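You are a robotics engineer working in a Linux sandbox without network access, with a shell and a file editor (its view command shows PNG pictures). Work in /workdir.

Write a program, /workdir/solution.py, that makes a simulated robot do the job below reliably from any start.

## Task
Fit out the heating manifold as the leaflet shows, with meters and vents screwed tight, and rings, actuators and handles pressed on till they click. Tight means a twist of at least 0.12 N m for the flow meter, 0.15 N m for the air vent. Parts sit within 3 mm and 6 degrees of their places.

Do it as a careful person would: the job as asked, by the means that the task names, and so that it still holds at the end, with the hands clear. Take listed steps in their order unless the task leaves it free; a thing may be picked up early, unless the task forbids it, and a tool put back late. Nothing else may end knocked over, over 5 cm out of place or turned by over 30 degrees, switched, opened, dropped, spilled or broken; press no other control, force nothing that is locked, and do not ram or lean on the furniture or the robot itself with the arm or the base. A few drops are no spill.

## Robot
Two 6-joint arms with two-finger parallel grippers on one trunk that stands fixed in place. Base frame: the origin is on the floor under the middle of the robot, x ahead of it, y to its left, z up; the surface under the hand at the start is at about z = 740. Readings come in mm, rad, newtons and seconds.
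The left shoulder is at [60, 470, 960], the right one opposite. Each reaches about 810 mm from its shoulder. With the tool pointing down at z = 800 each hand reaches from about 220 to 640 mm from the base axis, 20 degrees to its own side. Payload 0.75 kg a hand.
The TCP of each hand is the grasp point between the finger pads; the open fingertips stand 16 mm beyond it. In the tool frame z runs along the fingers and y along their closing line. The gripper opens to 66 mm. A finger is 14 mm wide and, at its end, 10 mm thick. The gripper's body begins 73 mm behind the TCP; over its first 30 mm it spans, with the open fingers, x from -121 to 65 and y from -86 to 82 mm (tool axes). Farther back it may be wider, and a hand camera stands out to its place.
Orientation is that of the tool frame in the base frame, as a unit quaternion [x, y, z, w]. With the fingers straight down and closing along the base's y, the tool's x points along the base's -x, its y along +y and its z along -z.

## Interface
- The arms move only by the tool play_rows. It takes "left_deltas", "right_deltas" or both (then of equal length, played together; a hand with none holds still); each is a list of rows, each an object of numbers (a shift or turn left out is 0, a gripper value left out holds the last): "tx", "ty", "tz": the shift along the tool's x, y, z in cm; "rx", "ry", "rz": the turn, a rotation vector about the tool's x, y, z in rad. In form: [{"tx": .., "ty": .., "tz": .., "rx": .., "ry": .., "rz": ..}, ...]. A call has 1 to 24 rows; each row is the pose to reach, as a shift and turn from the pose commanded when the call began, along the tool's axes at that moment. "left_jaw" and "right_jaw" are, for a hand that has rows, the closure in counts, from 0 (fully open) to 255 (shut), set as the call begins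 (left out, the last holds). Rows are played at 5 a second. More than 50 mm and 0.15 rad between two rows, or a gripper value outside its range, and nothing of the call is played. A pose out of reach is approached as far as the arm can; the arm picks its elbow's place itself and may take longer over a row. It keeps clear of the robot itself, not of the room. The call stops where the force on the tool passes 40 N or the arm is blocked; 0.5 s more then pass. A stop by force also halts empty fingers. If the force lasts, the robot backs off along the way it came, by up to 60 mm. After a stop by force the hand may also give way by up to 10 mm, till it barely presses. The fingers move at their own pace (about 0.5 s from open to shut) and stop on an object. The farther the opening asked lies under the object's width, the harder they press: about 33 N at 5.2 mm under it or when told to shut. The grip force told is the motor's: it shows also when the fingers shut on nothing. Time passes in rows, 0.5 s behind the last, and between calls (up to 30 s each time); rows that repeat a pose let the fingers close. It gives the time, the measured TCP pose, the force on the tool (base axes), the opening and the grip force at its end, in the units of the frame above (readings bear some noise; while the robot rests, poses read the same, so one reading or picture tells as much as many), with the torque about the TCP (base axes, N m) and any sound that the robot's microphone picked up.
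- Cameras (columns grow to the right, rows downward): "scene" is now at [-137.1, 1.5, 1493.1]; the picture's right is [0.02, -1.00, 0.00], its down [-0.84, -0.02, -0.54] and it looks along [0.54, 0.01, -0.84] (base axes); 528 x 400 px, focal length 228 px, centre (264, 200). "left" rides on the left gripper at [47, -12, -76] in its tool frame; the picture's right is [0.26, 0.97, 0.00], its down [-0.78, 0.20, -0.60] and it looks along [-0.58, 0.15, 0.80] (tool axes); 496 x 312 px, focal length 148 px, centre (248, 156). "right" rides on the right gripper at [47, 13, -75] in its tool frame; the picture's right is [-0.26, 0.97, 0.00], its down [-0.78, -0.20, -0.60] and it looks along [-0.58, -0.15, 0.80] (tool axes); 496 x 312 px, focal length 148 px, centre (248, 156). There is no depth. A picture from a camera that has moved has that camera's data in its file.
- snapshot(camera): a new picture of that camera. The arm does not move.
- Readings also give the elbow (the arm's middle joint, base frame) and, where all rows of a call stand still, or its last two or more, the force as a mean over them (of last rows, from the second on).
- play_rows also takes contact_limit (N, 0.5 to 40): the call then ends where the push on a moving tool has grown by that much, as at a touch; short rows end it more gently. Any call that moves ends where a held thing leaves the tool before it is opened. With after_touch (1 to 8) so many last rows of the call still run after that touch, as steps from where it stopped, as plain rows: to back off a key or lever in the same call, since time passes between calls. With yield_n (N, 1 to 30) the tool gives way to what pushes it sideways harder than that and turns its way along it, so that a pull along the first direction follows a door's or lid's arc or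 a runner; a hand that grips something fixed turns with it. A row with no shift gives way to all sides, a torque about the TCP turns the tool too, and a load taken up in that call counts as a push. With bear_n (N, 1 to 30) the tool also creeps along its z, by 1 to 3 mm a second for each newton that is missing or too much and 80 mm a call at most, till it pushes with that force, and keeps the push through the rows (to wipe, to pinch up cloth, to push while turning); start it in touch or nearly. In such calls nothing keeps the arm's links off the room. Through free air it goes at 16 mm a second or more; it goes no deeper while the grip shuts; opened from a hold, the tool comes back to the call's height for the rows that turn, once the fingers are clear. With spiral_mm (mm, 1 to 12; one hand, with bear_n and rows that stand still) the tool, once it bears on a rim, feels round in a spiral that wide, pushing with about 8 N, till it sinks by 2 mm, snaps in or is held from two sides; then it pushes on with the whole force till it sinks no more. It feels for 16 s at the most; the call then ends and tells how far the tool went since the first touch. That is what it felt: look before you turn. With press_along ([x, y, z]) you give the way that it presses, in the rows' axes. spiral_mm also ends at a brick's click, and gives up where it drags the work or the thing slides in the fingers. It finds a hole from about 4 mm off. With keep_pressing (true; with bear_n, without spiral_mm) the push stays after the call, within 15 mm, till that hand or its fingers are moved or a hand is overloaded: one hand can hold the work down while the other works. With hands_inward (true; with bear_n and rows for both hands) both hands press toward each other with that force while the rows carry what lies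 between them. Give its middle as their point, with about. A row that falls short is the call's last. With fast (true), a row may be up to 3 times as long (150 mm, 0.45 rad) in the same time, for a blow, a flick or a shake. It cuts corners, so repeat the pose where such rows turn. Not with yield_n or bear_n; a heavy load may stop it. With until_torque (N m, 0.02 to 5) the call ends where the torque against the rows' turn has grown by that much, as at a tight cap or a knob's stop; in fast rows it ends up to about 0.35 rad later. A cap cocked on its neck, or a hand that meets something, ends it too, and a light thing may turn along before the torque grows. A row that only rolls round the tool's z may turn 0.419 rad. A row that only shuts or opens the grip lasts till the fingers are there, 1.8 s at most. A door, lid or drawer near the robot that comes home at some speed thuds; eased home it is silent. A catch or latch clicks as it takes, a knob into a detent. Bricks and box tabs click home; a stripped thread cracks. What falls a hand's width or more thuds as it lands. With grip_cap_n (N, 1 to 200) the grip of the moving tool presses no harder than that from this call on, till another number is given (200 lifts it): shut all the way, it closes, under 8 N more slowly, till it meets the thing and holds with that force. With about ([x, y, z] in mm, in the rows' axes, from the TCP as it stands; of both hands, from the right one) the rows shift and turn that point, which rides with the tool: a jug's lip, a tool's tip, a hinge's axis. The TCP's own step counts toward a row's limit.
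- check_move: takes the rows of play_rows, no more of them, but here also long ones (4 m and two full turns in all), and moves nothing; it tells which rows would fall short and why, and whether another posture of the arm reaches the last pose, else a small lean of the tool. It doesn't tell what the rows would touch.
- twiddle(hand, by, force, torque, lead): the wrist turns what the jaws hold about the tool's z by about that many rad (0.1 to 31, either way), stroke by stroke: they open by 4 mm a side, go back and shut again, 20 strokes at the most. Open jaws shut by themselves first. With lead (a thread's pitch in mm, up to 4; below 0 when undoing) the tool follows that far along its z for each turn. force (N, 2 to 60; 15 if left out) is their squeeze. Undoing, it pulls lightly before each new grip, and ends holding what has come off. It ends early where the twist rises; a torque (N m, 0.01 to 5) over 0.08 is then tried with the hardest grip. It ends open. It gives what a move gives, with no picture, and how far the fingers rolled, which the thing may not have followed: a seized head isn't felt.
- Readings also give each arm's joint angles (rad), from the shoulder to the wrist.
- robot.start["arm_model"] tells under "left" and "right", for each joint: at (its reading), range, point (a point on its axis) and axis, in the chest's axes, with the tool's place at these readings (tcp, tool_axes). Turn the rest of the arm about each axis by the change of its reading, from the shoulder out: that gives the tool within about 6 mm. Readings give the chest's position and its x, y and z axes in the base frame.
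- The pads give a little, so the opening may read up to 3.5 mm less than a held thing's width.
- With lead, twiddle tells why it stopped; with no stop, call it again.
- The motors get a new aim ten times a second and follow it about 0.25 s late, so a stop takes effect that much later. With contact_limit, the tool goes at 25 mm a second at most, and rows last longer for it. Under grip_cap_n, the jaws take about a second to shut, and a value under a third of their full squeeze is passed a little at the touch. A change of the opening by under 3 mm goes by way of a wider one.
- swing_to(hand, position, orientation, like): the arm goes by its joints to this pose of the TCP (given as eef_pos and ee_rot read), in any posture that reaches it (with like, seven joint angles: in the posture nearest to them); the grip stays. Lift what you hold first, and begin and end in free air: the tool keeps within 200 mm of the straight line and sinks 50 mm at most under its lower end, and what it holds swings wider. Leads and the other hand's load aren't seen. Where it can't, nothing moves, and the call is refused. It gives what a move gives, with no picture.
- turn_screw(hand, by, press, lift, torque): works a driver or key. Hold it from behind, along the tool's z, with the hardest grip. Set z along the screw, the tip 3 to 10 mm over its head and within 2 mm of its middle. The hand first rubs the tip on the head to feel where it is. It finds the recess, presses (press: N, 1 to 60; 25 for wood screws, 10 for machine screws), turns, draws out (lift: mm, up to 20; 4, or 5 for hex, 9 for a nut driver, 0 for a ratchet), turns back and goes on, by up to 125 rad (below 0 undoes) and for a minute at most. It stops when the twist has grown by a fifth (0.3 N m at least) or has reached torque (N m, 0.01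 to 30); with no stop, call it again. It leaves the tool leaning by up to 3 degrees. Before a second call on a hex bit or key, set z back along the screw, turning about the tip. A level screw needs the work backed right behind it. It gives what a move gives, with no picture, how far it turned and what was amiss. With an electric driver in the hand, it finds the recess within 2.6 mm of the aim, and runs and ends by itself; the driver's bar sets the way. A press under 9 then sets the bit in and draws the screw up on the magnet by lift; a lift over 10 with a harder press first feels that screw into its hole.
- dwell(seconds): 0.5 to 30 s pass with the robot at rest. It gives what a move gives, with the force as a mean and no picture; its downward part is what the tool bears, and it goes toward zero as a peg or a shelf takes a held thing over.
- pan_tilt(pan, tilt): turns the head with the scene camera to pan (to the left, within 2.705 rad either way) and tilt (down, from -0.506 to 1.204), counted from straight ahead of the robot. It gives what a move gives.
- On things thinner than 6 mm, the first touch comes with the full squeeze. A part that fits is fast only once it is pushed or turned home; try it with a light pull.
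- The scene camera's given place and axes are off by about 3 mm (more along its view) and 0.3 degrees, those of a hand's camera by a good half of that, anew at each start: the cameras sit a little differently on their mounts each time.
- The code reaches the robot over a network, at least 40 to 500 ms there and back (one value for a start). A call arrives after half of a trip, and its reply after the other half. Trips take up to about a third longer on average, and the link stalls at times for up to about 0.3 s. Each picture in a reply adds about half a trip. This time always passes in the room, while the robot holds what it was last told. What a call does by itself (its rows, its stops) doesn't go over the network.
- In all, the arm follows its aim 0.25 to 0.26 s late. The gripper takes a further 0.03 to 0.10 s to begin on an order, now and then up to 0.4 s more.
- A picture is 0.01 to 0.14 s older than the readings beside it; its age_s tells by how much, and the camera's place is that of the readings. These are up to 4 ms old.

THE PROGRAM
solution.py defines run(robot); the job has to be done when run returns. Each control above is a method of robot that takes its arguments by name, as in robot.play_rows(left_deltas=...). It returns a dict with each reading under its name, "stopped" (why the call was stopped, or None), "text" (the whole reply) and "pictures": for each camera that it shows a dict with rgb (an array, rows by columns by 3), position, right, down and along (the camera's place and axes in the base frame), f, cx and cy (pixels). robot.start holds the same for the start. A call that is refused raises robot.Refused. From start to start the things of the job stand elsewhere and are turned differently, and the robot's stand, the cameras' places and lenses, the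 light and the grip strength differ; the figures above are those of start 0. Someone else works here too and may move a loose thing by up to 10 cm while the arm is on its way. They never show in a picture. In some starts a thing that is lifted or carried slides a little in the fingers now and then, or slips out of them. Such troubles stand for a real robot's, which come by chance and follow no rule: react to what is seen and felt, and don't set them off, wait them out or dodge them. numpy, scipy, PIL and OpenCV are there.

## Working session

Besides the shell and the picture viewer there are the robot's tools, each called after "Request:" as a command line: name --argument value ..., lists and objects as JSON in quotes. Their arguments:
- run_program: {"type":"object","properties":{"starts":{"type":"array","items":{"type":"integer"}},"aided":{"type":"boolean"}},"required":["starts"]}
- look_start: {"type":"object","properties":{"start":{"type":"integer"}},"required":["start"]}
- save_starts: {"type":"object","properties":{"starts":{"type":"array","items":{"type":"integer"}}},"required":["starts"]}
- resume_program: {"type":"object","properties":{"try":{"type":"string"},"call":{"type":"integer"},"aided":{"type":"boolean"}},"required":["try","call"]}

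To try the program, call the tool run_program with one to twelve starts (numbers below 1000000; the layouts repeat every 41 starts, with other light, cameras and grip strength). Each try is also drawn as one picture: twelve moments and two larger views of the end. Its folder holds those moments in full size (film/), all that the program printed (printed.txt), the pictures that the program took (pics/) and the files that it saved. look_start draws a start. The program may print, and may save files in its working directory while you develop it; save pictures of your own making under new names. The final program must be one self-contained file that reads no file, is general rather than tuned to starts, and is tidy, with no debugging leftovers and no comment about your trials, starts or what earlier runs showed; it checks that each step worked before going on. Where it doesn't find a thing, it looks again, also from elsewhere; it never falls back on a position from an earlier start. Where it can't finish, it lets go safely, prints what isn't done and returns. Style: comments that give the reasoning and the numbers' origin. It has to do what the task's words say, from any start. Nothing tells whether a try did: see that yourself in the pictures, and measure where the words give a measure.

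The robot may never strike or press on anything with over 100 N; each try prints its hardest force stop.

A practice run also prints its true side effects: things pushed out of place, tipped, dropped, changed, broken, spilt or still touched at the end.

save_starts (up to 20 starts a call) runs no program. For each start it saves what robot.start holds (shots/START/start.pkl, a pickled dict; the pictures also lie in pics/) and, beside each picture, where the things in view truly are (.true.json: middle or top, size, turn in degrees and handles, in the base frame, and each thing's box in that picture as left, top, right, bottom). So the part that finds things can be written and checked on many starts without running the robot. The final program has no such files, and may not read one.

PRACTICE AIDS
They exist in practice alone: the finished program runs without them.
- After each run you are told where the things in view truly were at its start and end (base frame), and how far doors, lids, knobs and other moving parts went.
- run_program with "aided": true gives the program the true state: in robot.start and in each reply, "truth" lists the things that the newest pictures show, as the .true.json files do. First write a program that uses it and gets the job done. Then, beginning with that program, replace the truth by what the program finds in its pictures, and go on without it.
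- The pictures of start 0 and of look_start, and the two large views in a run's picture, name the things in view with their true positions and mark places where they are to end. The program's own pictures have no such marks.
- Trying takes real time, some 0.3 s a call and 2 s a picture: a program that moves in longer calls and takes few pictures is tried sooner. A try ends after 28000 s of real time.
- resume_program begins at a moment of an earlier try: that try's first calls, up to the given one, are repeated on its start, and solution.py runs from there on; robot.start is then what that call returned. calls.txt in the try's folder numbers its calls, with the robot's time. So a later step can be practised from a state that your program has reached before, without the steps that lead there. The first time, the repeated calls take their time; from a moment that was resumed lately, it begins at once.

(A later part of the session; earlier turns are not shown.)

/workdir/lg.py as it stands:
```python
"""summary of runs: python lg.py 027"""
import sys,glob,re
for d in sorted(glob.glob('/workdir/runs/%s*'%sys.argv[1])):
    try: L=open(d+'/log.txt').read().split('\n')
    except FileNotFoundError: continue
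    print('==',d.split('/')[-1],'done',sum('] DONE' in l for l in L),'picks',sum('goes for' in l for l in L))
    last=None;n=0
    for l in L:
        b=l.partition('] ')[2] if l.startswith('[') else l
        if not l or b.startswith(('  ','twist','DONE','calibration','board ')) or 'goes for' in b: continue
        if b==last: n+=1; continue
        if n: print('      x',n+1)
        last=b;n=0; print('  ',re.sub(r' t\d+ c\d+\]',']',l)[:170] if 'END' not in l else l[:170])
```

Request:
run_program --starts '[134,135,136,137,138,139,140,223,225,228,229,232]' --aided true

```text
start 134: the program ran to its end; ended at 5128 s after 2113 calls; force stops 0; side effects: none; picture: runs/031_start134/film.png
truly, at the start (base frame, mm): valve insert middle [447.0, -53.0, 755.0], turned 61.0 degrees; valve insert middle [290.0, -36.0, 755.0], turned -71.0 degrees; valve insert middle [545.0, 196.0, 769.0], turned -157.0 degrees; dial thermometer middle [650.0, 285.0, 757.0], turned 106.0 degrees; inlet cap middle [341.0, -85.0, 750.0], turned -29.0 degrees; dial thermometer middle [563.0, -51.0, 757.0], turned -96.0 degrees; inlet cap middle [306.0, 35.0, 758.0], turned -91.0 degrees; flow meter middle [341.0, 226.0, 764.0], turned 89.0 degrees; lock ring middle [304.0, 180.0, 746.0], turned -139.0 degrees; valve actuator middle [581.0, 345.0, 760.0], turned -18.0 degrees; flow meter middle [636.0, 223.0, 750.0], turned 88.0 degrees; lock ring middle [380.0, 333.0, 746.0], turned 151.0 degrees; valve actuator middle [488.0, 342.0, 766.0], turned 92.0 degrees; flow meter middle [454.0, 196.0, 790.0], turned -95.0 degrees; lock ring middle [299.0, 292.0, 746.0], turned -62.0 degrees; valve actuator middle [554.0, 133.0, 780.0], turned -90.0 degrees
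truly, at the end (base frame, mm): valve insert middle [431.0, -88.0, 750.0], turned -9.0 degrees; valve insert middle [404.0, -343.0, 836.0], turned -71.0 degrees; valve insert middle [404.0, -293.0, 836.0], turned -157.0 degrees; dial thermometer middle [352.0, 406.0, 757.0], turned 66.0 degrees; inlet cap middle [341.0, -85.0, 750.0], turned -29.0 degrees; dial thermometer middle [563.0, -51.0, 757.0], turned -96.0 degrees; inlet cap middle [306.0, 35.0, 758.0], turned -91.0 degrees; flow meter middle [500.0, -293.0, 876.0], turned 158.0 degrees; lock ring middle [500.0, -243.0, 868.0], turned -99.0 degrees; valve actuator middle [580.0, 345.0, 760.0], turned -20.0 degrees; flow meter middle [500.0, -243.0, 876.0], turned -159.0 degrees; lock ring middle [500.0, -293.0, 868.0], turned -78.0 degrees; valve actuator middle [488.0, 342.0, 766.0], turned 92.0 degrees; flow meter middle [501.0, -343.0, 876.0], turned -95.0 degrees; lock ring middle [501.0, -343.0, 868.0], turned -21.0 degrees; valve actuator middle [554.0, 133.0, 780.0], turned -90.0 degrees
truly, parts that move: brown site box right inner wall turns from 90 (shut) to 0 (open) degrees: 0 at the start, 0 to 0 on the way, 0 at the end; brown site box right wall top turns from 90 (shut) to 0 (open) degrees: 0 at the start, 0 to 0 on the way, 0 at the end; brown site box right front ear turns from 90 (shut) to 0 (open) degrees: -0 at the start, -0 to -0 on the way, -0 at the end; brown site box right outer wall turns from 90 (shut) to 0 (open) degrees: 0 at the start, 0 to 0 on the way, 0 at the end; brown site box right back ear turns from 90 (shut) to 0 (open) degrees: 0 at the start, 0 to 0 on the way, 0 at the end; brown site box front wall turns from 90 (shut) to 0 (open) degrees: 0 at the start, 0 to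 0 on the way, 0 at the end; brown site box right lid wing turns from 90 (shut) to 0 (open) degrees: 0 at the start, 0 to 0 on the way, 0 at the end; brown site box lid turns from 90 (shut) to 0 (open) degrees: -0 at the start, -0 to -0 on the way, -0 at the end

start 135: the program ran to its end; ended at 2418 s after 1321 calls; force stops 0; side effects: none; picture: runs/031_start135/film.png
truly, at the start (base frame, mm): valve insert middle [542.0, 332.0, 755.0], turned 48.0 degrees; valve insert middle [363.0, 391.0, 751.0], turned 83.0 degrees; valve insert middle [290.0, 209.0, 755.0], turned 130.0 degrees; dial thermometer middle [509.0, -43.0, 757.0], turned 92.0 degrees; inlet cap middle [310.0, -54.0, 750.0], turned 34.0 degrees; dial thermometer middle [460.0, 282.0, 771.0], turned -127.0 degrees; inlet cap middle [406.0, 65.0, 764.0], turned -141.0 degrees; flow meter middle [626.0, 184.0, 776.0], turned -79.0 degrees; lock ring middle [310.0, 270.0, 754.0], turned 56.0 degrees; valve actuator middle [564.0, 280.0, 780.0], turned -94.0 degrees; flow meter middle [395.0, 267.0, 790.0], turned -4.0 degrees; lock ring middle [455.0, 179.0, 760.0], turned -142.0 degrees; valve actuator middle [535.0, 119.0, 780.0], turned -172.0 degrees; flow meter middle [321.0, 349.0, 776.0], turned -104.0 degrees; lock ring middle [652.0, 236.0, 746.0], turned -38.0 degrees; valve actuator middle [423.0, 358.0, 766.0], turned -140.0 degrees
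truly, at the end (base frame, mm): dial thermometer middle [509.0, -43.0, 757.0], turned 92.0 degrees; inlet cap middle [310.0, -54.0, 750.0], turned 34.0 degrees; dial thermometer middle [460.0, 282.0, 771.0], turned -127.0 degrees; inlet cap middle [406.0, 65.0, 764.0], turned -141.0 degrees; flow meter middle [500.0, -245.0, 876.0], turned -113.0 degrees; valve actuator middle [403.0, -293.0, 852.0], turned -85.0 degrees; flow meter middle [498.0, -345.0, 876.0], turned -35.0 degrees; valve actuator middle [404.0, -243.0, 852.0], turned -163.0 degrees; flow meter middle [499.0, -295.0, 876.0], turned -69.0 degrees; valve actuator middle [402.0, -343.0, 852.0], turned -144.0 degrees; air vent middle [497.0, -395.0, 874.0], turned 132.0 degrees; red wing handle middle [350.0, 97.0, 764.0], turned -90.0 degrees; air vent middle [868.0, -570.0, 755.0], turned 165.0 degrees; blue wing handle middle [301.0, 25.0, 754.0], turned -138.0 degrees; manifold kit board middle [452.0, 145.0, 758.0], turned -90.0 degrees; manifold leaflet middle [760.0, -93.0, 873.0], turned -90.0 degrees
truly, parts that move: brown site box right inner wall turns from 90 (shut) to 0 (open) degrees: 0 at the start, 0 to 0 on the way, 0 at the end; brown site box right front ear turns from 90 (shut) to 0 (open) degrees: -0 at the start, -0 to -0 on the way, -0 at the end; brown site box right wall top turns from 90 (shut) to 0 (open) degrees: 0 at the start, 0 to 0 on the way, 0 at the end; brown site box right outer wall turns from 90 (shut) to 0 (open) degrees: 0 at the start, 0 to 0 on the way, 0 at the end; brown site box right back ear turns from 90 (shut) to 0 (open) degrees: 0 at the start, 0 to 0 on the way, 0 at the end; brown site box front wall turns from 90 (shut) to 0 (open) degrees: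 0 at the start, 0 to 0 on the way, 0 at the end; brown site box right lid wing turns from 90 (shut) to 0 (open) degrees: 0 at the start, 0 to 0 on the way, 0 at the end; brown site box lid turns from 90 (shut) to 0 (open) degrees: -0 at the start, -0 to -0 on the way, -0 at the end

start 136: the program ran to its end; ended at 2723 s after 1437 calls; force stops 0; side effects: none; picture: runs/031_start136/film.png
truly, at the start (base frame, mm): valve insert middle [392.0, 114.0, 769.0], turned -126.0 degrees; valve insert middle [463.0, 224.0, 769.0], turned -108.0 degrees; valve insert middle [429.0, 345.0, 755.0], turned -152.0 degrees; dial thermometer middle [305.0, -66.0, 757.0], turned -69.0 degrees; inlet cap middle [457.0, 95.0, 764.0], turned -106.0 degrees; dial thermometer middle [303.0, 103.0, 757.0], turned 45.0 degrees; inlet cap middle [486.0, -42.0, 757.0], turned 2.0 degrees; flow meter middle [340.0, 366.0, 776.0], turned 10.0 degrees; lock ring middle [377.0, 302.0, 760.0], turned 9.0 degrees; valve actuator middle [371.0, 26.0, 780.0], turned 143.0 degrees; flow meter middle [617.0, 247.0, 776.0], turned -45.0 degrees; lock ring middle [476.0, 379.0, 746.0], turned -85.0 degrees; valve actuator middle [389.0, -48.0, 766.0], turned 141.0 degrees; flow meter middle [633.0, 299.0, 776.0], turned -116.0 degrees; lock ring middle [414.0, 192.0, 760.0], turned -65.0 degrees; valve actuator middle [547.0, -57.0, 766.0], turned 20.0 degrees
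truly, at the end (base frame, mm): dial thermometer middle [500.0, -196.0, 858.0], turned -71.0 degrees; inlet cap middle [406.0, -107.0, 799.0], turned -1.0 degrees; dial thermometer middle [404.0, -194.0, 838.0], turned 64.0 degrees; inlet cap middle [502.0, -108.0, 820.0], turned -180.0 degrees; valve actuator middle [402.0, -294.0, 852.0], turned 161.0 degrees; valve actuator middle [401.0, -344.0, 852.0], turned 139.0 degrees; valve actuator middle [403.0, -244.0, 852.0], turned 79.0 degrees; air vent middle [400.0, -394.0, 854.0], turned -167.0 degrees; red wing handle middle [501.0, -143.0, 861.0], turned -92.0 degrees; air vent middle [496.0, -396.0, 874.0], turned 112.0 degrees; blue wing handle middle [405.0, -141.0, 841.0], turned -91.0 degrees; clip pack middle [412.0, 490.0, 749.0], turned -86.0 degrees; brown site box right inner wall middle [404.0, 599.0, 741.0], turned to 0.0 degrees (shut 90.0, open 0.0); brown site box right wall top middle [404.0, 628.0, 741.0], turned to 0.0 degrees (shut 90.0, open 0.0); brown site box right front ear middle [323.0, 662.0, 741.0], turned to -0.0 degrees (shut 90.0, open 0.0); heating manifold middle [451.0, -263.0, 801.0], turned -91.0 degrees
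truly, parts that move: brown site box right inner wall turns from 90 (shut) to 0 (open) degrees: 0 at the start, 0 to 0 on the way, 0 at the end; brown site box right wall top turns from 90 (shut) to 0 (open) degrees: 0 at the start, 0 to 0 on the way, 0 at the end; brown site box right outer wall turns from 90 (shut) to 0 (open) degrees: 0 at the start, 0 to 0 on the way, 0 at the end; brown site box right back ear turns from 90 (shut) to 0 (open) degrees: 0 at the start, 0 to 0 on the way, 0 at the end; brown site box front wall turns from 90 (shut) to 0 (open) degrees: 0 at the start, 0 to 0 on the way, 0 at the end; brown site box right lid wing turns from 90 (shut) to 0 (open) degrees: 0 at the start, 0 to 0 on the way, 0 at the end; brown site box right front ear turns from 90 (shut) to 0 (open) degrees: -0 at the start, -0 to -0 on the way, -0 at the end

start 137: the program ran to its end; ended at 4091 s after 2129 calls; force stops 0; side effects: none; picture: runs/031_start137/film.png
truly, at the start (base frame, mm): valve insert middle [445.0, 41.0, 769.0], turned 38.0 degrees; valve insert middle [367.0, 18.0, 769.0], turned -152.0 degrees; valve insert middle [331.0, 299.0, 769.0], turned 116.0 degrees; dial thermometer middle [607.0, 289.0, 757.0], turned -4.0 degrees; inlet cap middle [414.0, 90.0, 764.0], turned -90.0 degrees; dial thermometer middle [435.0, 232.0, 771.0], turned 172.0 degrees; inlet cap middle [523.0, 287.0, 764.0], turned 37.0 degrees; flow meter middle [459.0, 162.0, 790.0], turned 13.0 degrees; lock ring middle [362.0, 243.0, 760.0], turned -54.0 degrees; valve actuator middle [505.0, 375.0, 766.0], turned -117.0 degrees; flow meter middle [357.0, 172.0, 790.0], turned -106.0 degrees; lock ring middle [342.0, 364.0, 746.0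], turned -175.0 degrees; valve actuator middle [635.0, 183.0, 760.0], turned 93.0 degrees; flow meter middle [565.0, 116.0, 790.0], turned -177.0 degrees; lock ring middle [296.0, 233.0, 746.0], turned -117.0 degrees; valve actuator middle [428.0, 377.0, 766.0], turned -93.0 degrees
truly, at the end (base frame, mm): dial thermometer middle [414.0, -199.0, 838.0], turned 24.0 degrees; inlet cap middle [423.0, -111.0, 800.0], turned 174.0 degrees; dial thermometer middle [509.0, -208.0, 858.0], turned 166.0 degrees; inlet cap middle [519.0, -122.0, 820.0], turned 174.0 degrees; flow meter middle [499.0, -308.0, 876.0], turned -76.0 degrees; lock ring middle [494.0, -358.0, 868.0], turned -170.0 degrees; valve actuator middle [398.0, -348.0, 852.0], turned -124.0 degrees; flow meter middle [494.0, -358.0, 876.0], turned -112.0 degrees; lock ring middle [504.0, -258.0, 868.0], turned 69.0 degrees; valve actuator middle [409.0, -248.0, 852.0], turned 98.0 degrees; flow meter middle [504.0, -258.0, 876.0], turned -18.0 degrees; lock ring middle [499.0, -308.0, 868.0], turned 105.0 degrees; valve actuator middle [403.0, -298.0, 852.0], turned -79.0 degrees; air vent middle [488.0, -408.0, 874.0], turned 169.0 degrees; red wing handle middle [515.0, -156.0, 861.0], turned 84.0 degrees; air vent middle [393.0, -397.0, 854.0], turned -12.0 degrees
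truly, parts that move: brown site box right inner wall turns from 90 (shut) to 0 (open) degrees: 0 at the start, 0 to 0 on the way, 0 at the end; brown site box right wall top turns from 90 (shut) to 0 (open) degrees: 0 at the start, 0 to 0 on the way, 0 at the end; brown site box right outer wall turns from 90 (shut) to 0 (open) degrees: 0 at the start, 0 to 0 on the way, 0 at the end; brown site box right back ear turns from 90 (shut) to 0 (open) degrees: 0 at the start, 0 to 0 on the way, 0 at the end; brown site box front wall turns from 90 (shut) to 0 (open) degrees: 0 at the start, 0 to 0 on the way, 0 at the end; brown site box right front ear turns from 90 (shut) to 0 (open) degrees: -0 at the start, -0 to -0 on the way, -0 at the end; brown site box right lid wing turns from 90 (shut) to 0 (open) degrees: 0 at the start, 0 to 0 on the way, 0 at the end; brown site box lid turns from 90 (shut) to 0 (open) degrees: -0 at the start, -0 to -0 on the way, -0 at the end

start 138: the program ran to its end; ended at 4325 s after 2265 calls; force stops 0; side effects: none; picture: runs/031_start138/film.png
truly, at the start (base frame, mm): valve insert middle [469.0, 365.0, 755.0], turned -155.0 degrees; valve insert middle [332.0, 85.0, 769.0], turned -121.0 degrees; valve insert middle [374.0, -40.0, 755.0], turned -41.0 degrees; dial thermometer middle [475.0, 152.0, 771.0], turned 72.0 degrees; inlet cap middle [579.0, 146.0, 764.0], turned -179.0 degrees; dial thermometer middle [482.0, -70.0, 757.0], turned 79.0 degrees; inlet cap middle [319.0, -29.0, 758.0], turned -33.0 degrees; flow meter middle [349.0, 329.0, 776.0], turned -8.0 degrees; lock ring middle [390.0, 107.0, 760.0], turned -64.0 degrees; valve actuator middle [565.0, 311.0, 780.0], turned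 13.0 degrees; flow meter middle [304.0, 166.0, 776.0], turned 151.0 degrees; lock ring middle [303.0, 257.0, 746.0], turned -124.0 degrees; valve actuator middle [628.0, 337.0, 766.0], turned -5.0 degrees; flow meter middle [576.0, -64.0, 776.0], turned 57.0 degrees; lock ring middle [400.0, 324.0, 754.0], turned 2.0 degrees; valve actuator middle [550.0, 372.0, 766.0], turned 7.0 degrees
truly, at the end (base frame, mm): dial thermometer middle [505.0, -201.0, 858.0], turned 87.0 degrees; inlet cap middle [413.0, 379.0, 750.0], turned -90.0 degrees; dial thermometer middle [409.0, -195.0, 859.0], turned -163.0 degrees; inlet cap middle [511.0, -114.0, 820.0], turned 177.0 degrees; flow meter middle [499.0, -301.0, 876.0], turned 2.0 degrees; lock ring middle [496.0, -351.0, 868.0], turned -58.0 degrees; valve actuator middle [401.0, -345.0, 852.0], turned 12.0 degrees; flow meter middle [496.0, -351.0, 876.0], turned 147.0 degrees; lock ring middle [499.0, -301.0, 868.0], turned -136.0 degrees; valve actuator middle [407.0, -245.0, 852.0], turned -22.0 degrees; flow meter middle [502.0, -251.0, 876.0], turned 42.0 degrees; lock ring middle [502.0, -251.0, 868.0], turned -24.0 degrees; valve actuator middle [404.0, -295.0, 852.0], turned 14.0 degrees; air vent middle [397.0, -395.0, 854.0], turned -86.0 degrees; red wing handle middle [509.0, -148.0, 861.0], turned 86.0 degrees; air vent middle [493.0, -401.0, 874.0], turned -95.0 degrees
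truly, parts that move: brown site box right inner wall turns from 90 (shut) to 0 (open) degrees: 0 at the start, 0 to 0 on the way, 0 at the end; brown site box right outer wall turns from 90 (shut) to 0 (open) degrees: 0 at the start, 0 to 0 on the way, 0 at the end; brown site box right back ear turns from 90 (shut) to 0 (open) degrees: 0 at the start, 0 to 0 on the way, 0 at the end; brown site box front wall turns from 90 (shut) to 0 (open) degrees: 0 at the start, 0 to 0 on the way, 0 at the end; brown site box right lid wing turns from 90 (shut) to 0 (open) degrees: 0 at the start, 0 to 0 on the way, 0 at the end; brown site box right front ear turns from 90 (shut) to 0 (open) degrees: -0 at the start, -0 to -0 on the way, -0 at the end; brown site box lid turns from 90 (shut) to 0 (open) degrees: -0 at the start, -0 to -0 on the way, -0 at the end; brown site box right wall top turns from 90 (shut) to 0 (open) degrees: 0 at the start, 0 to 0 on the way, 0 at the end

start 139: the program ran to its end; ended at 4978 s after 2056 calls; force stops 0; side effects: none; picture: runs/031_start139/film.png
truly, at the start (base frame, mm): valve insert middle [397.0, 90.0, 769.0], turned 15.0 degrees; valve insert middle [564.0, -9.0, 769.0], turned -41.0 degrees; valve insert middle [609.0, 136.0, 755.0], turned 110.0 degrees; dial thermometer middle [419.0, -50.0, 771.0], turned 30.0 degrees; inlet cap middle [408.0, 27.0, 764.0], turned -42.0 degrees; dial thermometer middle [523.0, -79.0, 771.0], turned -166.0 degrees; inlet cap middle [399.0, -122.0, 764.0], turned -160.0 degrees; flow meter middle [482.0, 243.0, 776.0], turned -173.0 degrees; lock ring middle [536.0, 253.0, 746.0], turned 98.0 degrees; valve actuator middle [287.0, 196.0, 760.0], turned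 89.0 degrees; flow meter middle [353.0, 18.0, 790.0], turned -2.0 degrees; lock ring middle [302.0, -93.0, 746.0], turned -123.0 degrees; valve actuator middle [396.0, 280.0, 760.0], turned -176.0 degrees; flow meter middle [317.0, -143.0, 776.0], turned -137.0 degrees; lock ring middle [469.0, 35.0, 760.0], turned 38.0 degrees; valve actuator middle [644.0, 215.0, 766.0], turned 156.0 degrees
truly, at the end (base frame, mm): valve insert middle [403.0, -343.0, 836.0], turned -24.0 degrees; dial thermometer middle [419.0, -50.0, 771.0], turned 30.0 degrees; inlet cap middle [408.0, 27.0, 764.0], turned -42.0 degrees; dial thermometer middle [523.0, -79.0, 771.0], turned -166.0 degrees; inlet cap middle [399.0, -122.0, 764.0], turned -160.0 degrees; flow meter middle [499.0, -345.0, 876.0], turned -174.0 degrees; lock ring middle [499.0, -345.0, 868.0], turned 91.0 degrees; valve actuator middle [362.0, -21.0, 780.0], turned -34.0 degrees; flow meter middle [499.0, -395.0, 876.0], turned -112.0 degrees; lock ring middle [498.0, -445.0, 868.0], turned -73.0 degrees; valve actuator middle [403.0, -393.0, 852.0], turned 45.0 degrees; flow meter middle [498.0, -445.0, 876.0], turned -138.0 degrees; valve actuator middle [402.0, -443.0, 852.0], turned 125.0 degrees; air vent middle [336.0, 135.0, 787.0], turned -120.0 degrees; red wing handle middle [518.0, -144.0, 754.0], turned 43.0 degrees; air vent middle [309.0, 11.0, 773.0], turned -79.0 degrees
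truly, parts that move: brown site box right front ear turns from 90 (shut) to 0 (open) degrees: -0 at the start, -0 to -0 on the way, -0 at the end; brown site box right inner wall turns from 90 (shut) to 0 (open) degrees: 0 at the start, 0 to 0 on the way, 0 at the end; brown site box right wall top turns from 90 (shut) to 0 (open) degrees: 0 at the start, 0 to 0 on the way, 0 at the end; brown site box right outer wall turns from 90 (shut) to 0 (open) degrees: 0 at the start, 0 to 0 on the way, 0 at the end; brown site box right back ear turns from 90 (shut) to 0 (open) degrees: 0 at the start, 0 to 0 on the way, 0 at the end; brown site box front wall turns from 90 (shut) to 0 (open) degrees: 0 at the start, 0 to 0 on the way, 0 at the end; brown site box back wall turns from 90 (shut) to 0 (open) degrees: -0 at the start, -0 to -0 on the way, -0 at the end; brown site box right lid wing turns from 90 (shut) to 0 (open) degrees: 0 at the start, 0 to 0 on the way, 0 at the end

start 140: the program ran to its end; ended at 2465 s after 1380 calls; force stops 0; side effects: none; picture: runs/031_start140/film.png
truly, at the start (base frame, mm): valve insert middle [385.0, 44.0, 769.0], turned 156.0 degrees; valve insert middle [529.0, 173.0, 769.0], turned -83.0 degrees; valve insert middle [296.0, 106.0, 755.0], turned -140.0 degrees; dial thermometer middle [431.0, 102.0, 771.0], turned 65.0 degrees; inlet cap middle [574.0, -53.0, 750.0], turned 148.0 degrees; dial thermometer middle [473.0, 46.0, 766.0], turned 9.0 degrees; inlet cap middle [465.0, -40.0, 758.0], turned 0.0 degrees; flow meter middle [605.0, 320.0, 776.0], turned -134.0 degrees; lock ring middle [300.0, 307.0, 746.0], turned 161.0 degrees; valve actuator middle [543.0, 309.0, 780.0], turned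 -171.0 degrees; flow meter middle [293.0, 192.0, 776.0], turned -56.0 degrees; lock ring middle [410.0, 352.0, 746.0], turned -70.0 degrees; valve actuator middle [476.0, 367.0, 766.0], turned -161.0 degrees; flow meter middle [352.0, 353.0, 776.0], turned -16.0 degrees; lock ring middle [320.0, -71.0, 746.0], turned -110.0 degrees; valve actuator middle [625.0, 197.0, 766.0], turned -54.0 degrees
truly, at the end (base frame, mm): dial thermometer middle [501.0, -195.0, 858.0], turned -16.0 degrees; inlet cap middle [407.0, -106.0, 800.0], turned -1.0 degrees; dial thermometer middle [405.0, -193.0, 838.0], turned -171.0 degrees; inlet cap middle [503.0, -108.0, 820.0], turned 179.0 degrees; flow meter middle [499.0, -295.0, 876.0], turned -135.0 degrees; lock ring middle [500.0, -245.0, 868.0], turned -139.0 degrees; valve actuator middle [403.0, -343.0, 852.0], turned -173.0 degrees; flow meter middle [499.0, -345.0, 876.0], turned -57.0 degrees; lock ring middle [499.0, -295.0, 868.0], turned -1.0 degrees; valve actuator middle [403.0, -293.0, 852.0], turned -151.0 degrees; flow meter middle [500.0, -245.0, 876.0], turned 14.0 degrees; lock ring middle [499.0, -345.0, 868.0], turned -111.0 degrees; valve actuator middle [404.0, -243.0, 852.0], turned -11.0 degrees; air vent middle [402.0, -393.0, 854.0], turned -156.0 degrees; red wing handle middle [502.0, -142.0, 861.0], turned 89.0 degrees; air vent middle [498.0, -395.0, 874.0], turned 179.0 degrees
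truly, parts that move: brown site box right inner wall turns from 90 (shut) to 0 (open) degrees: 0 at the start, 0 to 0 on the way, 0 at the end; brown site box right wall top turns from 90 (shut) to 0 (open) degrees: 0 at the start, 0 to 0 on the way, 0 at the end; brown site box right outer wall turns from 90 (shut) to 0 (open) degrees: 0 at the start, 0 to 0 on the way, 0 at the end; brown site box right back ear turns from 90 (shut) to 0 (open) degrees: 0 at the start, 0 to 0 on the way, 0 at the end; brown site box front wall turns from 90 (shut) to 0 (open) degrees: 0 at the start, 0 to 0 on the way, 0 at the end; brown site box right lid wing turns from 90 (shut) to 0 (open) degrees: 0 at the start, 0 to 0 on the way, 0 at the end; brown site box right front ear turns from 90 (shut) to 0 (open) degrees: -0 at the start, -0 to -0 on the way, -0 at the end

start 223: the program ran to its end; ended at 2811 s after 1463 calls; force stops 1, the hardest at 45 N; side effects: none; picture: runs/031_start223/film.png
truly, at the start (base frame, mm): valve insert middle [320.0, 230.0, 769.0], turned 111.0 degrees; valve insert middle [371.0, 305.0, 755.0], turned -70.0 degrees; valve insert middle [252.0, 34.0, 755.0], turned 8.0 degrees; dial thermometer middle [371.0, 65.0, 771.0], turned 114.0 degrees; inlet cap middle [492.0, 292.0, 750.0], turned 115.0 degrees; dial thermometer middle [389.0, -83.0, 757.0], turned 168.0 degrees; inlet cap middle [279.0, -107.0, 750.0], turned -101.0 degrees; flow meter middle [248.0, 221.0, 776.0], turned -3.0 degrees; lock ring middle [533.0, 71.0, 760.0], turned 111.0 degrees; valve actuator middle [567.0, 155.0, 766.0], turned -25.0 degrees; flow meter middle [446.0, -1.0, 764.0], turned 54.0 degrees; lock ring middle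 [309.0, 275.0, 754.0], turned -24.0 degrees; valve actuator middle [498.0, 206.0, 780.0], turned 65.0 degrees; flow meter middle [299.0, 329.0, 776.0], turned -9.0 degrees; lock ring middle [308.0, -25.0, 760.0], turned 106.0 degrees; valve actuator middle [385.0, -17.0, 780.0], turned 164.0 degrees
truly, at the end (base frame, mm): dial thermometer middle [363.0, -248.0, 838.0], turned 129.0 degrees; inlet cap middle [466.0, -166.0, 819.0], turned -104.0 degrees; dial thermometer middle [458.0, -256.0, 858.0], turned 163.0 degrees; inlet cap middle [370.0, -161.0, 800.0], turned 176.0 degrees; flow meter middle [445.0, -405.0, 876.0], turned -8.0 degrees; lock ring middle [450.0, -356.0, 868.0], turned 166.0 degrees; valve actuator middle [358.0, -297.0, 852.0], turned -29.0 degrees; flow meter middle [454.0, -306.0, 876.0], turned 66.0 degrees; lock ring middle [454.0, -306.0, 868.0], turned 43.0 degrees; valve actuator middle [354.0, -347.0, 852.0], turned 61.0 degrees; flow meter middle [450.0, -356.0, 876.0], turned -3.0 degrees; lock ring middle [445.0, -405.0, 868.0], turned 102.0 degrees; valve actuator middle [350.0, -397.0, 852.0], turned 160.0 degrees; air vent middle [441.0, -455.0, 874.0], turned -47.0 degrees; red wing handle middle [463.0, -203.0, 861.0], turned -95.0 degrees; air vent middle [345.0, -447.0, 854.0], turned -140.0 degrees
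truly, parts that move: brown site box right inner wall turns from 90 (shut) to 0 (open) degrees: 0 at the start, 0 to 0 on the way, 0 at the end; brown site box right wall top turns from 90 (shut) to 0 (open) degrees: 0 at the start, 0 to 0 on the way, 0 at the end; brown site box right outer wall turns from 90 (shut) to 0 (open) degrees: 0 at the start, 0 to 0 on the way, 0 at the end; brown site box right back ear turns from 90 (shut) to 0 (open) degrees: 0 at the start, 0 to 0 on the way, 0 at the end; brown site box right lid wing turns from 90 (shut) to 0 (open) degrees: 0 at the start, 0 to 0 on the way, 0 at the end; brown site box back wall turns from 90 (shut) to 0 (open) degrees: -0 at the start, -0 to -0 on the way, -0 at the end; brown site box lid turns from 90 (shut) to 0 (open) degrees: -0 at the start, -0 to -0 on the way, -0 at the end; brown site box right front ear turns from 90 (shut) to 0 (open) degrees: -0 at the start, -0 to -0 on the way, -0 at the end

start 225: the program ran to its end; ended at 1598 s after 806 calls; force stops 0; side effects: none; picture: runs/031_start225/film.png
truly, at the start (base frame, mm): valve insert middle [501.0, 232.0, 755.0], turned -115.0 degrees; valve insert middle [300.0, 135.0, 755.0], turned 105.0 degrees; valve insert middle [300.0, 78.0, 755.0], turned -121.0 degrees; dial thermometer middle [639.0, 88.0, 757.0], turned -15.0 degrees; inlet cap middle [572.0, -145.0, 750.0], turned -152.0 degrees; dial thermometer middle [550.0, 172.0, 771.0], turned -10.0 degrees; inlet cap middle [414.0, -84.0, 764.0], turned -90.0 degrees; flow meter middle [305.0, -56.0, 776.0], turned 69.0 degrees; lock ring middle [604.0, 228.0, 746.0], turned 72.0 degrees; valve actuator middle [562.0, 2.0, 780.0], turned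 114.0 degrees; flow meter middle [448.0, 279.0, 776.0], turned -159.0 degrees; lock ring middle [332.0, 265.0, 746.0], turned 175.0 degrees; valve actuator middle [371.0, -1.0, 780.0], turned 144.0 degrees; flow meter middle [458.0, 113.0, 790.0], turned -35.0 degrees; lock ring middle [564.0, 113.0, 760.0], turned 3.0 degrees; valve actuator middle [366.0, 137.0, 780.0], turned 101.0 degrees
truly, at the end (base frame, mm): valve insert middle [353.0, -69.0, 769.0], turned 85.0 degrees; valve insert middle [300.0, 135.0, 755.0], turned 105.0 degrees; inlet cap middle [572.0, -145.0, 750.0], turned -152.0 degrees; inlet cap middle [414.0, -84.0, 764.0], turned -90.0 degrees; flow meter middle [498.0, -443.0, 876.0], turned 68.0 degrees; lock ring middle [499.0, -393.0, 868.0], turned 10.0 degrees; valve actuator middle [562.0, 2.0, 780.0], turned 114.0 degrees; flow meter middle [499.0, -343.0, 876.0], turned 160.0 degrees; lock ring middle [498.0, -443.0, 868.0], turned 151.0 degrees; valve actuator middle [371.0, -1.0, 780.0], turned 144.0 degrees; flow meter middle [499.0, -393.0, 876.0], turned -169.0 degrees; lock ring middle [499.0, -343.0, 868.0], turned -9.0 degrees; valve actuator middle [366.0, 137.0, 780.0], turned 101.0 degrees; air vent middle [511.0, -159.0, 773.0], turned -1.0 degrees; red wing handle middle [366.0, 239.0, 747.0], turned 174.0 degrees; air vent middle [400.0, -162.0, 773.0], turned -55.0 degrees
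truly, parts that move: brown site box right inner wall turns from 90 (shut) to 0 (open) degrees: 0 at the start, 0 to 0 on the way, 0 at the end; brown site box right wall top turns from 90 (shut) to 0 (open) degrees: 0 at the start, 0 to 0 on the way, 0 at the end; brown site box right outer wall turns from 90 (shut) to 0 (open) degrees: 0 at the start, 0 to 0 on the way, 0 at the end; brown site box right back ear turns from 90 (shut) to 0 (open) degrees: 0 at the start, 0 to 0 on the way, 0 at the end; brown site box front wall turns from 90 (shut) to 0 (open) degrees: 0 at the start, 0 to 0 on the way, 0 at the end; brown site box back wall turns from 90 (shut) to 0 (open) degrees: -0 at the start, -0 to -0 on the way, -0 at the end; brown site box right lid wing turns from 90 (shut) to 0 (open) degrees: 0 at the start, 0 to 0 on the way, 0 at the end; brown site box right front ear turns from 90 (shut) to 0 (open) degrees: -0 at the start, -0 to -0 on the way, -0 at the end

start 228: the program ran to its end; ended at 1009 s after 536 calls; force stops 0; side effects: none; picture: runs/031_start228/film.png
truly, at the start (base frame, mm): valve insert middle [660.0, 278.0, 751.0], turned 120.0 degrees; valve insert middle [409.0, 7.0, 769.0], turned 165.0 degrees; valve insert middle [351.0, -55.0, 755.0], turned 60.0 degrees; dial thermometer middle [349.0, 95.0, 771.0], turned 95.0 degrees; inlet cap middle [489.0, 357.0, 750.0], turned 67.0 degrees; dial thermometer middle [474.0, 110.0, 766.0], turned 130.0 degrees; inlet cap middle [419.0, 343.0, 750.0], turned -50.0 degrees; flow meter middle [302.0, 222.0, 776.0], turned 80.0 degrees; lock ring middle [461.0, 273.0, 760.0], turned -54.0 degrees; valve actuator middle [571.0, 348.0, 766.0], turned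 165.0 degrees; flow meter middle [353.0, 209.0, 790.0], turned -103.0 degrees; lock ring middle [312.0, 7.0, 755.0], turned 0.0 degrees; valve actuator middle [660.0, 243.0, 766.0], turned -104.0 degrees; flow meter middle [486.0, -5.0, 790.0], turned 169.0 degrees; lock ring middle [421.0, -65.0, 746.0], turned -78.0 degrees; valve actuator middle [631.0, 325.0, 766.0], turned 14.0 degrees
truly, at the end (base frame, mm): valve insert middle [660.0, 278.0, 751.0], turned 120.0 degrees; valve insert middle [409.0, 7.0, 769.0], turned 165.0 degrees; valve insert middle [351.0, -55.0, 755.0], turned 60.0 degrees; dial thermometer middle [349.0, 95.0, 771.0], turned 95.0 degrees; inlet cap middle [489.0, 357.0, 750.0], turned 67.0 degrees; dial thermometer middle [474.0, 110.0, 766.0], turned 130.0 degrees; inlet cap middle [419.0, 343.0, 750.0], turned -50.0 degrees; flow meter middle [500.0, -246.0, 876.0], turned 65.0 degrees; lock ring middle [461.0, 273.0, 760.0], turned -54.0 degrees; valve actuator middle [571.0, 348.0, 766.0], turned 165.0 degrees; flow meter middle [498.0, -296.0, 876.0], turned 163.0 degrees; lock ring middle [312.0, 7.0, 755.0], turned 0.0 degrees; valve actuator middle [660.0, 243.0, 766.0], turned -104.0 degrees; flow meter middle [496.0, -346.0, 876.0], turned 146.0 degrees; lock ring middle [496.0, -346.0, 868.0], turned -79.0 degrees; valve actuator middle [631.0, 325.0, 766.0], turned 14.0 degrees
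truly, parts that move: brown site box right inner wall turns from 90 (shut) to 0 (open) degrees: 0 at the start, 0 to 0 on the way, 0 at the end; brown site box right wall top turns from 90 (shut) to 0 (open) degrees: 0 at the start, 0 to 0 on the way, 0 at the end; brown site box right outer wall turns from 90 (shut) to 0 (open) degrees: 0 at the start, 0 to 0 on the way, 0 at the end; brown site box right back ear turns from 90 (shut) to 0 (open) degrees: 0 at the start, 0 to 0 on the way, 0 at the end; brown site box front wall turns from 90 (shut) to 0 (open) degrees: 0 at the start, 0 to 0 on the way, 0 at the end; brown site box right front ear turns from 90 (shut) to 0 (open) degrees: -0 at the start, -0 to -0 on the way, -0 at the end

start 229: the program ran to its end; ended at 3018 s after 1452 calls; force stops 1, the hardest at 47 N; side effects: none; picture: runs/031_start229/film.png
truly, at the start (base frame, mm): valve insert middle [338.0, -44.0, 755.0], turned -65.0 degrees; valve insert middle [306.0, 269.0, 755.0], turned -169.0 degrees; valve insert middle [361.0, 369.0, 755.0], turned -29.0 degrees; dial thermometer middle [559.0, 70.0, 771.0], turned -57.0 degrees; inlet cap middle [339.0, 217.0, 764.0], turned -57.0 degrees; dial thermometer middle [306.0, -18.0, 753.0], turned -125.0 degrees; inlet cap middle [450.0, 295.0, 764.0], turned -90.0 degrees; flow meter middle [608.0, 192.0, 776.0], turned 88.0 degrees; lock ring middle [297.0, 89.0, 746.0], turned 93.0 degrees; valve actuator middle [297.0, 138.0, 766.0], turned 91.0 degrees; flow meter middle [571.0, 361.0, 776.0], turned 70.0 degrees; valve actuator middle [645.0, 275.0, 766.0], turned -120.0 degrees; flow meter middle [513.0, -97.0, 750.0], turned -166.0 degrees; lock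 ring middle [455.0, 353.0, 746.0], turned -151.0 degrees; valve actuator middle [552.0, 294.0, 780.0], turned 136.0 degrees; air vent middle [447.0, -56.0, 773.0], turned 121.0 degrees
truly, at the end (base frame, mm): dial thermometer middle [355.0, -47.0, 757.0], turned -172.0 degrees; inlet cap middle [339.0, 217.0, 764.0], turned -57.0 degrees; dial thermometer middle [501.0, -198.0, 858.0], turned -59.0 degrees; inlet cap middle [450.0, 295.0, 764.0], turned -90.0 degrees; flow meter middle [497.0, -297.0, 876.0], turned 36.0 degrees; lock ring middle [499.0, -247.0, 868.0], turned 42.0 degrees; valve actuator middle [401.0, -294.0, 852.0], turned 118.0 degrees; flow meter middle [495.0, -347.0, 876.0], turned 38.0 degrees; lock ring middle [497.0, -297.0, 868.0], turned -88.0 degrees; valve actuator middle [403.0, -244.0, 852.0], turned -163.0 degrees; flow meter middle [499.0, -247.0, 876.0], turned 119.0 degrees; lock ring middle [495.0, -347.0, 868.0], turned -143.0 degrees; valve actuator middle [400.0, -344.0, 852.0], turned 90.0 degrees; air vent middle [494.0, -397.0, 874.0], turned 124.0 degrees; red wing handle middle [556.0, 221.0, 764.0], turned 25.0 degrees; air vent middle [398.0, -394.0, 854.0], turned -162.0 degrees
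truly, parts that move: brown site box front wall turns from 90 (shut) to 0 (open) degrees: 0 at the start, 0 to 0 on the way, 0 at the end; brown site box right front ear turns from 90 (shut) to 0 (open) degrees: -0 at the start, -0 to -0 on the way, -0 at the end; brown site box right outer wall turns from 90 (shut) to 0 (open) degrees: 0 at the start, 0 to 0 on the way, 0 at the end; brown site box right inner wall turns from 90 (shut) to 0 (open) degrees: 0 at the start, 0 to 0 on the way, 0 at the end; brown site box right wall top turns from 90 (shut) to 0 (open) degrees: 0 at the start, 0 to 0 on the way, 0 at the end; brown site box right back ear turns from 90 (shut) to 0 (open) degrees: 0 at the start, 0 to 0 on the way, 0 at the end; brown site box right lid wing turns from 90 (shut) to 0 (open) degrees: 0 at the start, 0 to 0 on the way, 0 at the end; brown site box lid turns from 90 (shut) to 0 (open) degrees: -0 at the start, -0 to -0 on the way, -0 at the end

start 232: the program ran to its end; ended at 736 s after 374 calls; force stops 0; side effects: none; picture: runs/031_start232/film.png
truly, at the start (base frame, mm): valve insert middle [439.0, 203.0, 755.0], turned 129.0 degrees; valve insert middle [382.0, 198.0, 755.0], turned -26.0 degrees; valve insert middle [422.0, 95.0, 770.0], turned -121.0 degrees; dial thermometer middle [534.0, 110.0, 771.0], turned 170.0 degrees; inlet cap middle [384.0, -63.0, 764.0], turned -42.0 degrees; dial thermometer middle [498.0, -98.0, 771.0], turned 48.0 degrees; inlet cap middle [312.0, -227.0, 750.0], turned 3.0 degrees; flow meter middle [463.0, 22.0, 790.0], turned -156.0 degrees; lock ring middle [295.0, -55.0, 746.0], turned 156.0 degrees; valve actuator middle [500.0, 218.0, 766.0], turned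 -129.0 degrees; flow meter middle [650.0, 34.0, 776.0], turned -122.0 degrees; lock ring middle [311.0, 83.0, 755.0], turned -99.0 degrees; valve actuator middle [644.0, 138.0, 766.0], turned 97.0 degrees; flow meter middle [607.0, 40.0, 776.0], turned -81.0 degrees; lock ring middle [328.0, 212.0, 746.0], turned -32.0 degrees; valve actuator middle [529.0, -2.0, 780.0], turned -13.0 degrees
truly, at the end (base frame, mm): valve insert middle [439.0, 203.0, 755.0], turned 129.0 degrees; valve insert middle [382.0, 198.0, 755.0], turned -26.0 degrees; valve insert middle [422.0, 95.0, 770.0], turned -121.0 degrees; dial thermometer middle [534.0, 110.0, 771.0], turned 170.0 degrees; inlet cap middle [384.0, -63.0, 764.0], turned -42.0 degrees; dial thermometer middle [498.0, -98.0, 771.0], turned 48.0 degrees; inlet cap middle [312.0, -227.0, 750.0], turned 3.0 degrees; flow meter middle [498.0, -494.0, 876.0], turned -151.0 degrees; lock ring middle [295.0, -55.0, 746.0], turned 156.0 degrees; valve actuator middle [500.0, 218.0, 766.0], turned -129.0 degrees; flow meter middle [650.0, 34.0, 776.0], turned -122.0 degrees; lock ring middle [311.0, 83.0, 755.0], turned -99.0 degrees; valve actuator middle [644.0, 138.0, 766.0], turned 97.0 degrees; flow meter middle [499.0, -444.0, 876.0], turned -90.0 degrees; lock ring middle [328.0, 212.0, 746.0], turned -32.0 degrees; valve actuator middle [529.0, -2.0, 780.0], turned -13.0 degrees
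truly, parts that move: brown site box right inner wall turns from 90 (shut) to 0 (open) degrees: 0 at the start, 0 to 0 on the way, 0 at the end; brown site box right wall top turns from 90 (shut) to 0 (open) degrees: 0 at the start, 0 to 0 on the way, 0 at the end; brown site box right back ear turns from 90 (shut) to 0 (open) degrees: 0 at the start, 0 to 0 on the way, 0 at the end; brown site box right front ear turns from 90 (shut) to 0 (open) degrees: -0 at the start, -0 to -0 on the way, -0 at the end; brown site box right outer wall turns from 90 (shut) to 0 (open) degrees: 0 at the start, 0 to 0 on the way, 0 at the end; brown site box back wall turns from 90 (shut) to 0 (open) degrees: -0 at the start, -0 to -0 on the way, -0 at the end; brown site box right lid wing turns from 90 (shut) to 0 (open) degrees: 0 at the start, 0 to 0 on the way, 0 at the end; brown site box left front ear turns from 90 (shut) to 0 (open) degrees: -0 at the start, -0 to -0 on the way, -0 at the end
```

```bash
cd /workdir; tail -2 ml/f2.log; tail -2 ml/d2.log; python lg.py 031 | cut -c1-150 | awk '{k=$0; sub(/^ *\[[^]]*\]/,"",k); if(/^==/){delete c}; if(c[k]++<2) print}'
```

```text
19000 3481 fn 0.016 fp 0.028 |R 0.55 1.2% 2.0 0.9 |S 0.58 1.3% 2.2 1.4 |H 0.53 1.1% 2.2 1.0 |HR 0.60 1.2% 2.0 0.9 |M 0.54 1.6%  VAL |R 0.64 1.4% 2.3 1.0 |S 0.60 1.6% 2.3 1.5 |H 0.61 1.4% 2.7 1.2 |HR 0.77 1.6% 2.5 0.9 |M 0.59 2.1%
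20000 3654 fn 0.015 fp 0.031 |R 0.54 1.2% 1.9 0.9 |S 0.57 1.3% 2.2 1.4 |H 0.51 1.1% 2.1 1.0 |HR 0.61 1.1% 2.0 0.8 |M 0.53 1.5%  VAL |R 0.63 1.3% 2.4 1.1 |S 0.63 1.5% 2.5 1.5 |H 0.60 1.2% 2.6 1.3 |HR 0.80 1.3% 2.3 1.0 |M 0.53 2.0%
== 031_start134 done 8 picks 31
   [74 p32] looking for a actuator
   [174 p44] the flow meter isn't where it was
   [179 p46] there is no room for the hand
   [184 p48] the flow meter isn't where it was
   [336 p60] looking for a flow meter
      x 2
   [370 p68] no flow meter could be got at
   [387 p71] looking for a flow meter
      x 4
   [801 p126] the valve insert slipped out
   [804 p127] looking for a valve insert
   [944 p164] the valve insert isn't where it was
   [1009 p191] no valve insert could be got at
      x 15
   [2101 p586] the valve insert isn't where it was
   [2103 p587] row 1 steps farther than a row can; nothing moved
      x 6
   [2107 p589 t5124 c164] END real 2784 s; not done: ['valve insert on the blue bar at -50', 'actuator on the blue bar at 50']
== 031_start135 done 13 picks 26
   [192 p41] the flow meter on the red bar at 50 doesn't get tight
   [950 p138] the air vent on the red bar at 100 doesn't sit in its place
   [957 p141] looking for a air vent
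   [1154 p199] no air vent could be got at
      x 2
   [1266 p240] row 1 steps farther than a row can; nothing moved
      x 21
   [1300 p257 t2417 c98] END real 1582 s; not done: ['air vent on the blue bar at 100', 'thermometer on the red bar at -100']
== 031_start136 done 24 picks 37
   [1071 p147] the blue handle isn't where it was
   [1139 p156] there is no room for the hand
   [1343 p175] the inlet cap on the red bar at -187 stuck 11 mm short
   [1437 p193 t2723 c86] END real 1822 s; not done: []
== 031_start137 done 24 picks 46
   [92 p34] the fingers met something on their way to the flow meter
   [264 p48] the flow meter isn't where it was
   [807 p118] there is no room for the hand
      x 4
   [904 p135] looking for a actuator
   [1050 p191] no actuator could be got at
      x 2
   [1082 p200] there is no room for the hand
   [1098 p202] looking for a actuator
   [1272 p259] no actuator could be got at
      x 3
   [1748 p340] looking for a red handle
   [1879 p355] the inlet cap on the red bar at -187 stuck 8 mm short
   [1930 p357] the inlet cap on the red bar at -187 stuck 4 mm short
   [2001 p368] the inlet cap on the red bar at -187 doesn't sit in its place
   [2012 p373] the inlet cap isn't where it was
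   [2129 p393 t4090 c127] END real 2645 s; not done: []
== 031_start138 done 19 picks 66
   [116 p40] the flow meter on the red bar at 50 doesn't sit in its place
   [123 p43] looking for a flow meter
   [263 p62] the flow meter on the red bar at 0 doesn't sit in its place
   [270 p65] looking for a thermometer
   [288 p70] the fingers closed to 18 mm on the flow meter, not to 14
   [291 p71] looking for a flow meter
   [317 p76] looking for a thermometer
      x 2
   [475 p94] there is no room for the hand
      x 2
   [581 p107] the fingers missed the flow meter on the red bar at -50
      x 4
   [1331 p214] the thermometer isn't where it was
      x 3
   [1348 p222] there is no room for the hand
      x 5
   [1443 p242] the thermometer lies otherwise than it seemed
   [1491 p252] the thermometer isn't where it was
   [1590 p287] no thermometer could be got at
   [1822 p316] the inlet cap on the red bar at -187 stuck 15 mm short
   [1862 p322] the inlet cap on the red bar at -187 doesn't sit in its place
   [2030 p341] the inlet cap on the blue bar at -187 doesn't sit in its place
   [2094 p348] the inlet cap on the blue bar at -187 stuck 14 mm short
   [2131 p350] the inlet cap on the blue bar at -187 stuck 15 mm short
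   [2145 p353] the inlet cap isn't where it was
   [2151 p356] no inlet cap could be got at
   [2160 p360] the inlet cap isn't where it was
   [2180 p367] no inlet cap could be got at
   [2182 p368] looking for a inlet cap
      x 4
   [2265 p405 t4325 c163] END real 2815 s; not done: ['inlet cap on the blue bar at -187']
== 031_start139 done 11 picks 33
   [180 p46] the flow meter on the red bar at 0 doesn't sit in its place
   [473 p74] the lock ring isn't where it was
   [834 p127] there is no room for the hand
      x 2
   [863 p133] the actuator isn't where it was
      x 2
   [873 p137] looking for a actuator
   [897 p146] the actuator isn't where it was
   [1001 p181] no actuator could be got at
   [1003 p182] looking for a actuator
   [1128 p222] no actuator could be got at
   [1684 p405] there is no room for the hand
   [2056 p524 t4978 c141] END real 2721 s; not done: ['actuator on the blue bar at -50', 'air vent on the red bar at 100']
== 031_start140 done 24 picks 34
   [1300 p167] looking for a inlet cap
   [1380 p183 t2465 c84] END real 1702 s; not done: []
== 031_start223 done 24 picks 40
   [278 p51] there is no room for the hand
      x 4
   [378 p71] the fingers missed the flow meter on the red bar at -50
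   [1270 p179] there is no room for the hand
   [1365 p185] the inlet cap on the red bar at -187 stuck 3 mm short
   [1463 p205 t2811 c97] END real 1875 s; not done: []
== 031_start225 done 7 picks 33
   [464 p76] the valve insert isn't where it was
   [516 p85] there is no room for the hand
   [569 p92] the fingers met something on their way to the valve insert
      x 2
   [601 p98] the valve insert isn't where it was
   [607 p101] a pose is out of reach
   [639 p104] the fingers met something on their way to the valve insert
      x 2
      x 3
   [684 p116] looking for a valve insert
   [693 p120] looking for a valve insert
      x 3
   [804 p150] a pose is out of reach
   [806 p150 t1598 c81] END real 1050 s; not done: ['valve insert on the blue bar at 0', 'valve insert on the blue bar at -50']
== 031_start228 done 4 picks 25
   [387 p59] the lock ring lies otherwise than it seemed
      x 20
   [536 p116 t1009 c61] END real 748 s; not done: ['lock ring on the red bar at 0', 'lock ring on the red bar at -50']
== 031_start229 done 15 picks 48
   [74 p32] looking for a flow meter
   [336 p80] no flow meter could be got at
      x 2
   [359 p86] looking for a flow meter
   [1047 p174] the fingers missed the air vent on the blue bar at 100
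   [1173 p187] the thermometer isn't in the fingers as it was thought to be
   [1177 p188] there is no room for the hand
   [1203 p192] the thermometer slipped out
   [1206 p193] looking for a thermometer
   [1216 p196] there is no room for the hand
   [1237 p199] the fingers closed to 0 mm on the thermometer, not to 38
   [1240 p200] looking for a thermometer
   [1254 p203] the thermometer isn't where it was
   [1285 p208] the fingers closed to 0 mm on the thermometer, not to 38
   [1301 p213] the thermometer isn't where it was
      x 2
   [1349 p224] the fingers closed to 8 mm on the thermometer, not to 38
   [1379 p234] the thermometer lies otherwise than it seemed
   [1396 p237] the fingers closed to 8 mm on the thermometer, not to 38
   [1452 p254 t3018 c98] END real 1863 s; not done: ['thermometer on the blue bar at -100', 'blue handle on the blue bar at -153']
== 031_start232 done 2 picks 3
   [274 p49] no flow meter could be got at
      x 20
   [374 p92 t736 c69] END real 589 s; not done: ['flow meter on the red bar at -50', 'lock ring on the red bar at 50']tail: cannot open 'ml/d2.log' for reading: No such file or directory
```

```bash
cd /workdir; show(){ awk -v a=$2 -v b=$3 '{n=substr($1,2)+0; if(n>=a&&n<=b&&!/twist/)print}' runs/$1/log.txt | sed -E 's/ t[0-9]+ c[0-9]+\]/]/' | cut -c1-${4:-190}; }; declare -f show > show.sh; show 031_start135 900 960; show 031_start135 1255 1268; grep -E '^(126[0-9]) ' runs/031_start135/calls.log | cut -c1-260
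```

```text
[907 p130]    over left 30.5 F [ 2.  1. -1.] w 39.1 slid [0.5 1.1] 0.3 true-est [0.3 1.7 0.5] tilt 0 0
[908 p130]    stage 20 left 20.1 F [-1.  1.  0.] w 39.1 slid [0.5 1.1] 0.3 true-est [1.  1.7 0.9] tilt 0 0
[909 p130]    stage 3 left 3.9 F [1. 1. 0.] w 39.1 slid [0.5 1.1] 0.3 true-est [1.2 0.9 1.1] tilt 0 0
[910 p130]    stage 0 left 0.6 F [0. 0. 2.] w 39.1 slid [0.5 1.1] 0.3 true-est [0.4 1.6 0.4] tilt 0 0
[911 p130]    push 14 left -1.0 F [-4. -4. 16.] w 39.1 slid [0.5 1.1] 0.3 true-est [0.6 1.6 1. ] tilt 0 0
[911 p130]    release w 39.1 slid [0.5 1.1] 0.3 true-est [0.6 1.6 1. ] tilt 0 0
[914 p130] DONE actuator on the blue bar at -50 [1.5 1.8 0. ] 0
[914 p130] air vent on the red bar at 100: the right arm goes for the air vent at [569. -48. 774.]
[930 p133]    aim  marks 7 [ 450.01 -294.86  269.3 ] w 30.2 slid [-0.8 -0.3] 1.8 true-est [2.7 2.9 0.8] tilt 1 2
[932 p134]    aim  marks 7 [ 449.91 -294.89  269.28] w 30.2 slid [-5.8  1.5] 9.2 true-est [4.5 6.3 4.5] tilt 2 7
[933 p134]    over left 16.4 F [ 3.  0. -2.] w 30.2 slid [-5.8  1.5] 9.2 true-est [4.6 5.2 4.6] tilt 9 0
[934 p134]    stage 8 left 8.6 F [-2.  1.  4.] w 30.2 slid [-5.8  1.5] 9.2 true-est [4.5 4.8 5.4] tilt 9 0
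[935 p134]    stage 4 left 8.5 F [-2.  0. 10.] w 30.2 slid [-5.8  1.5] 9.2 true-est [3.5 4.6 5.5] tilt 7 1
[936 p134]    spiral left 6.0 F [-1.  0.  8.] w 30.2 slid [-5.8  1.5] 9.2 true-est [1.1 1.8 7. ] tilt 3 0
[936 p134]    release w 30.2 slid [-5.8  1.5] 9.2 true-est [1.1 1.8 7. ] tilt 3 0
[950 p138] the air vent on the red bar at 100 doesn't sit in its place
[957 p141] looking for a air vent
[1266 p240] row 1 steps farther than a row can; nothing moved
[1268 p241] row 1 steps farther than a row can; nothing moved
1260 2377.7 play_rows {'left_deltas': 23, 'left_jaw': 0} 65.9 65.8 [618.1, 218.0, 889.1] [332.0, -495.8, 1060.3] [-3.9, 1.5, -0.8] [1.2, 0.4, 0.1] 
1261 2379.0 play_rows {'left_deltas': 3, 'left_jaw': 0} 65.9 65.8 [621.6, 200.0, 875.8] [332.0, -495.8, 1060.2] [-4.3, 2.9, 0.7] [1.5, 0.1, 0.7] 
1262 None snapshot {'camera': 'left'}
1263 2381.5 play_rows {'left_deltas': 7, 'left_jaw': 0} 65.9 65.8 [584.4, 77.6, 878.5] [332.2, -495.9, 1060.0] [0.6, -0.4, 0.8] [2.3, -0.9, 0.3] 
1264 None snapshot {'camera': 'left'}
1265 2382.7 play_rows {'left_deltas': 22, 'left_jaw': 0} 65.9 65.8 [584.4, 77.7, 878.1] [332.1, -495.9, 1060.0] [-0.7, -0.3, 1.0] [1.3, -0.8, 0.6] left hand out of reach, approached as far as the arm can: row 1 (row 1: the arm is stretched; short by 11.0 mm an
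1266 None snapshot {'camera': 'left'}
1267 2384.7 play_rows {'left_deltas': 3, 'left_jaw': 0} 65.9 65.8 [584.4, 78.1, 877.5] [332.0, -496.0, 1059.9] [0.4, -0.3, 0.6] [0.4, 0.5, 0.4] 
1268 None snapshot {'camera': 'left'}
1269 2386.8 play_rows {'left_deltas': 3, 'left_jaw': 0} 65.9 65.8 [584.3, 78.2, 877.0] [331.9, -496.0, 1059.9] [0.5, 0.2, 0.9] [0.8, 0.1, 0.7] 
```

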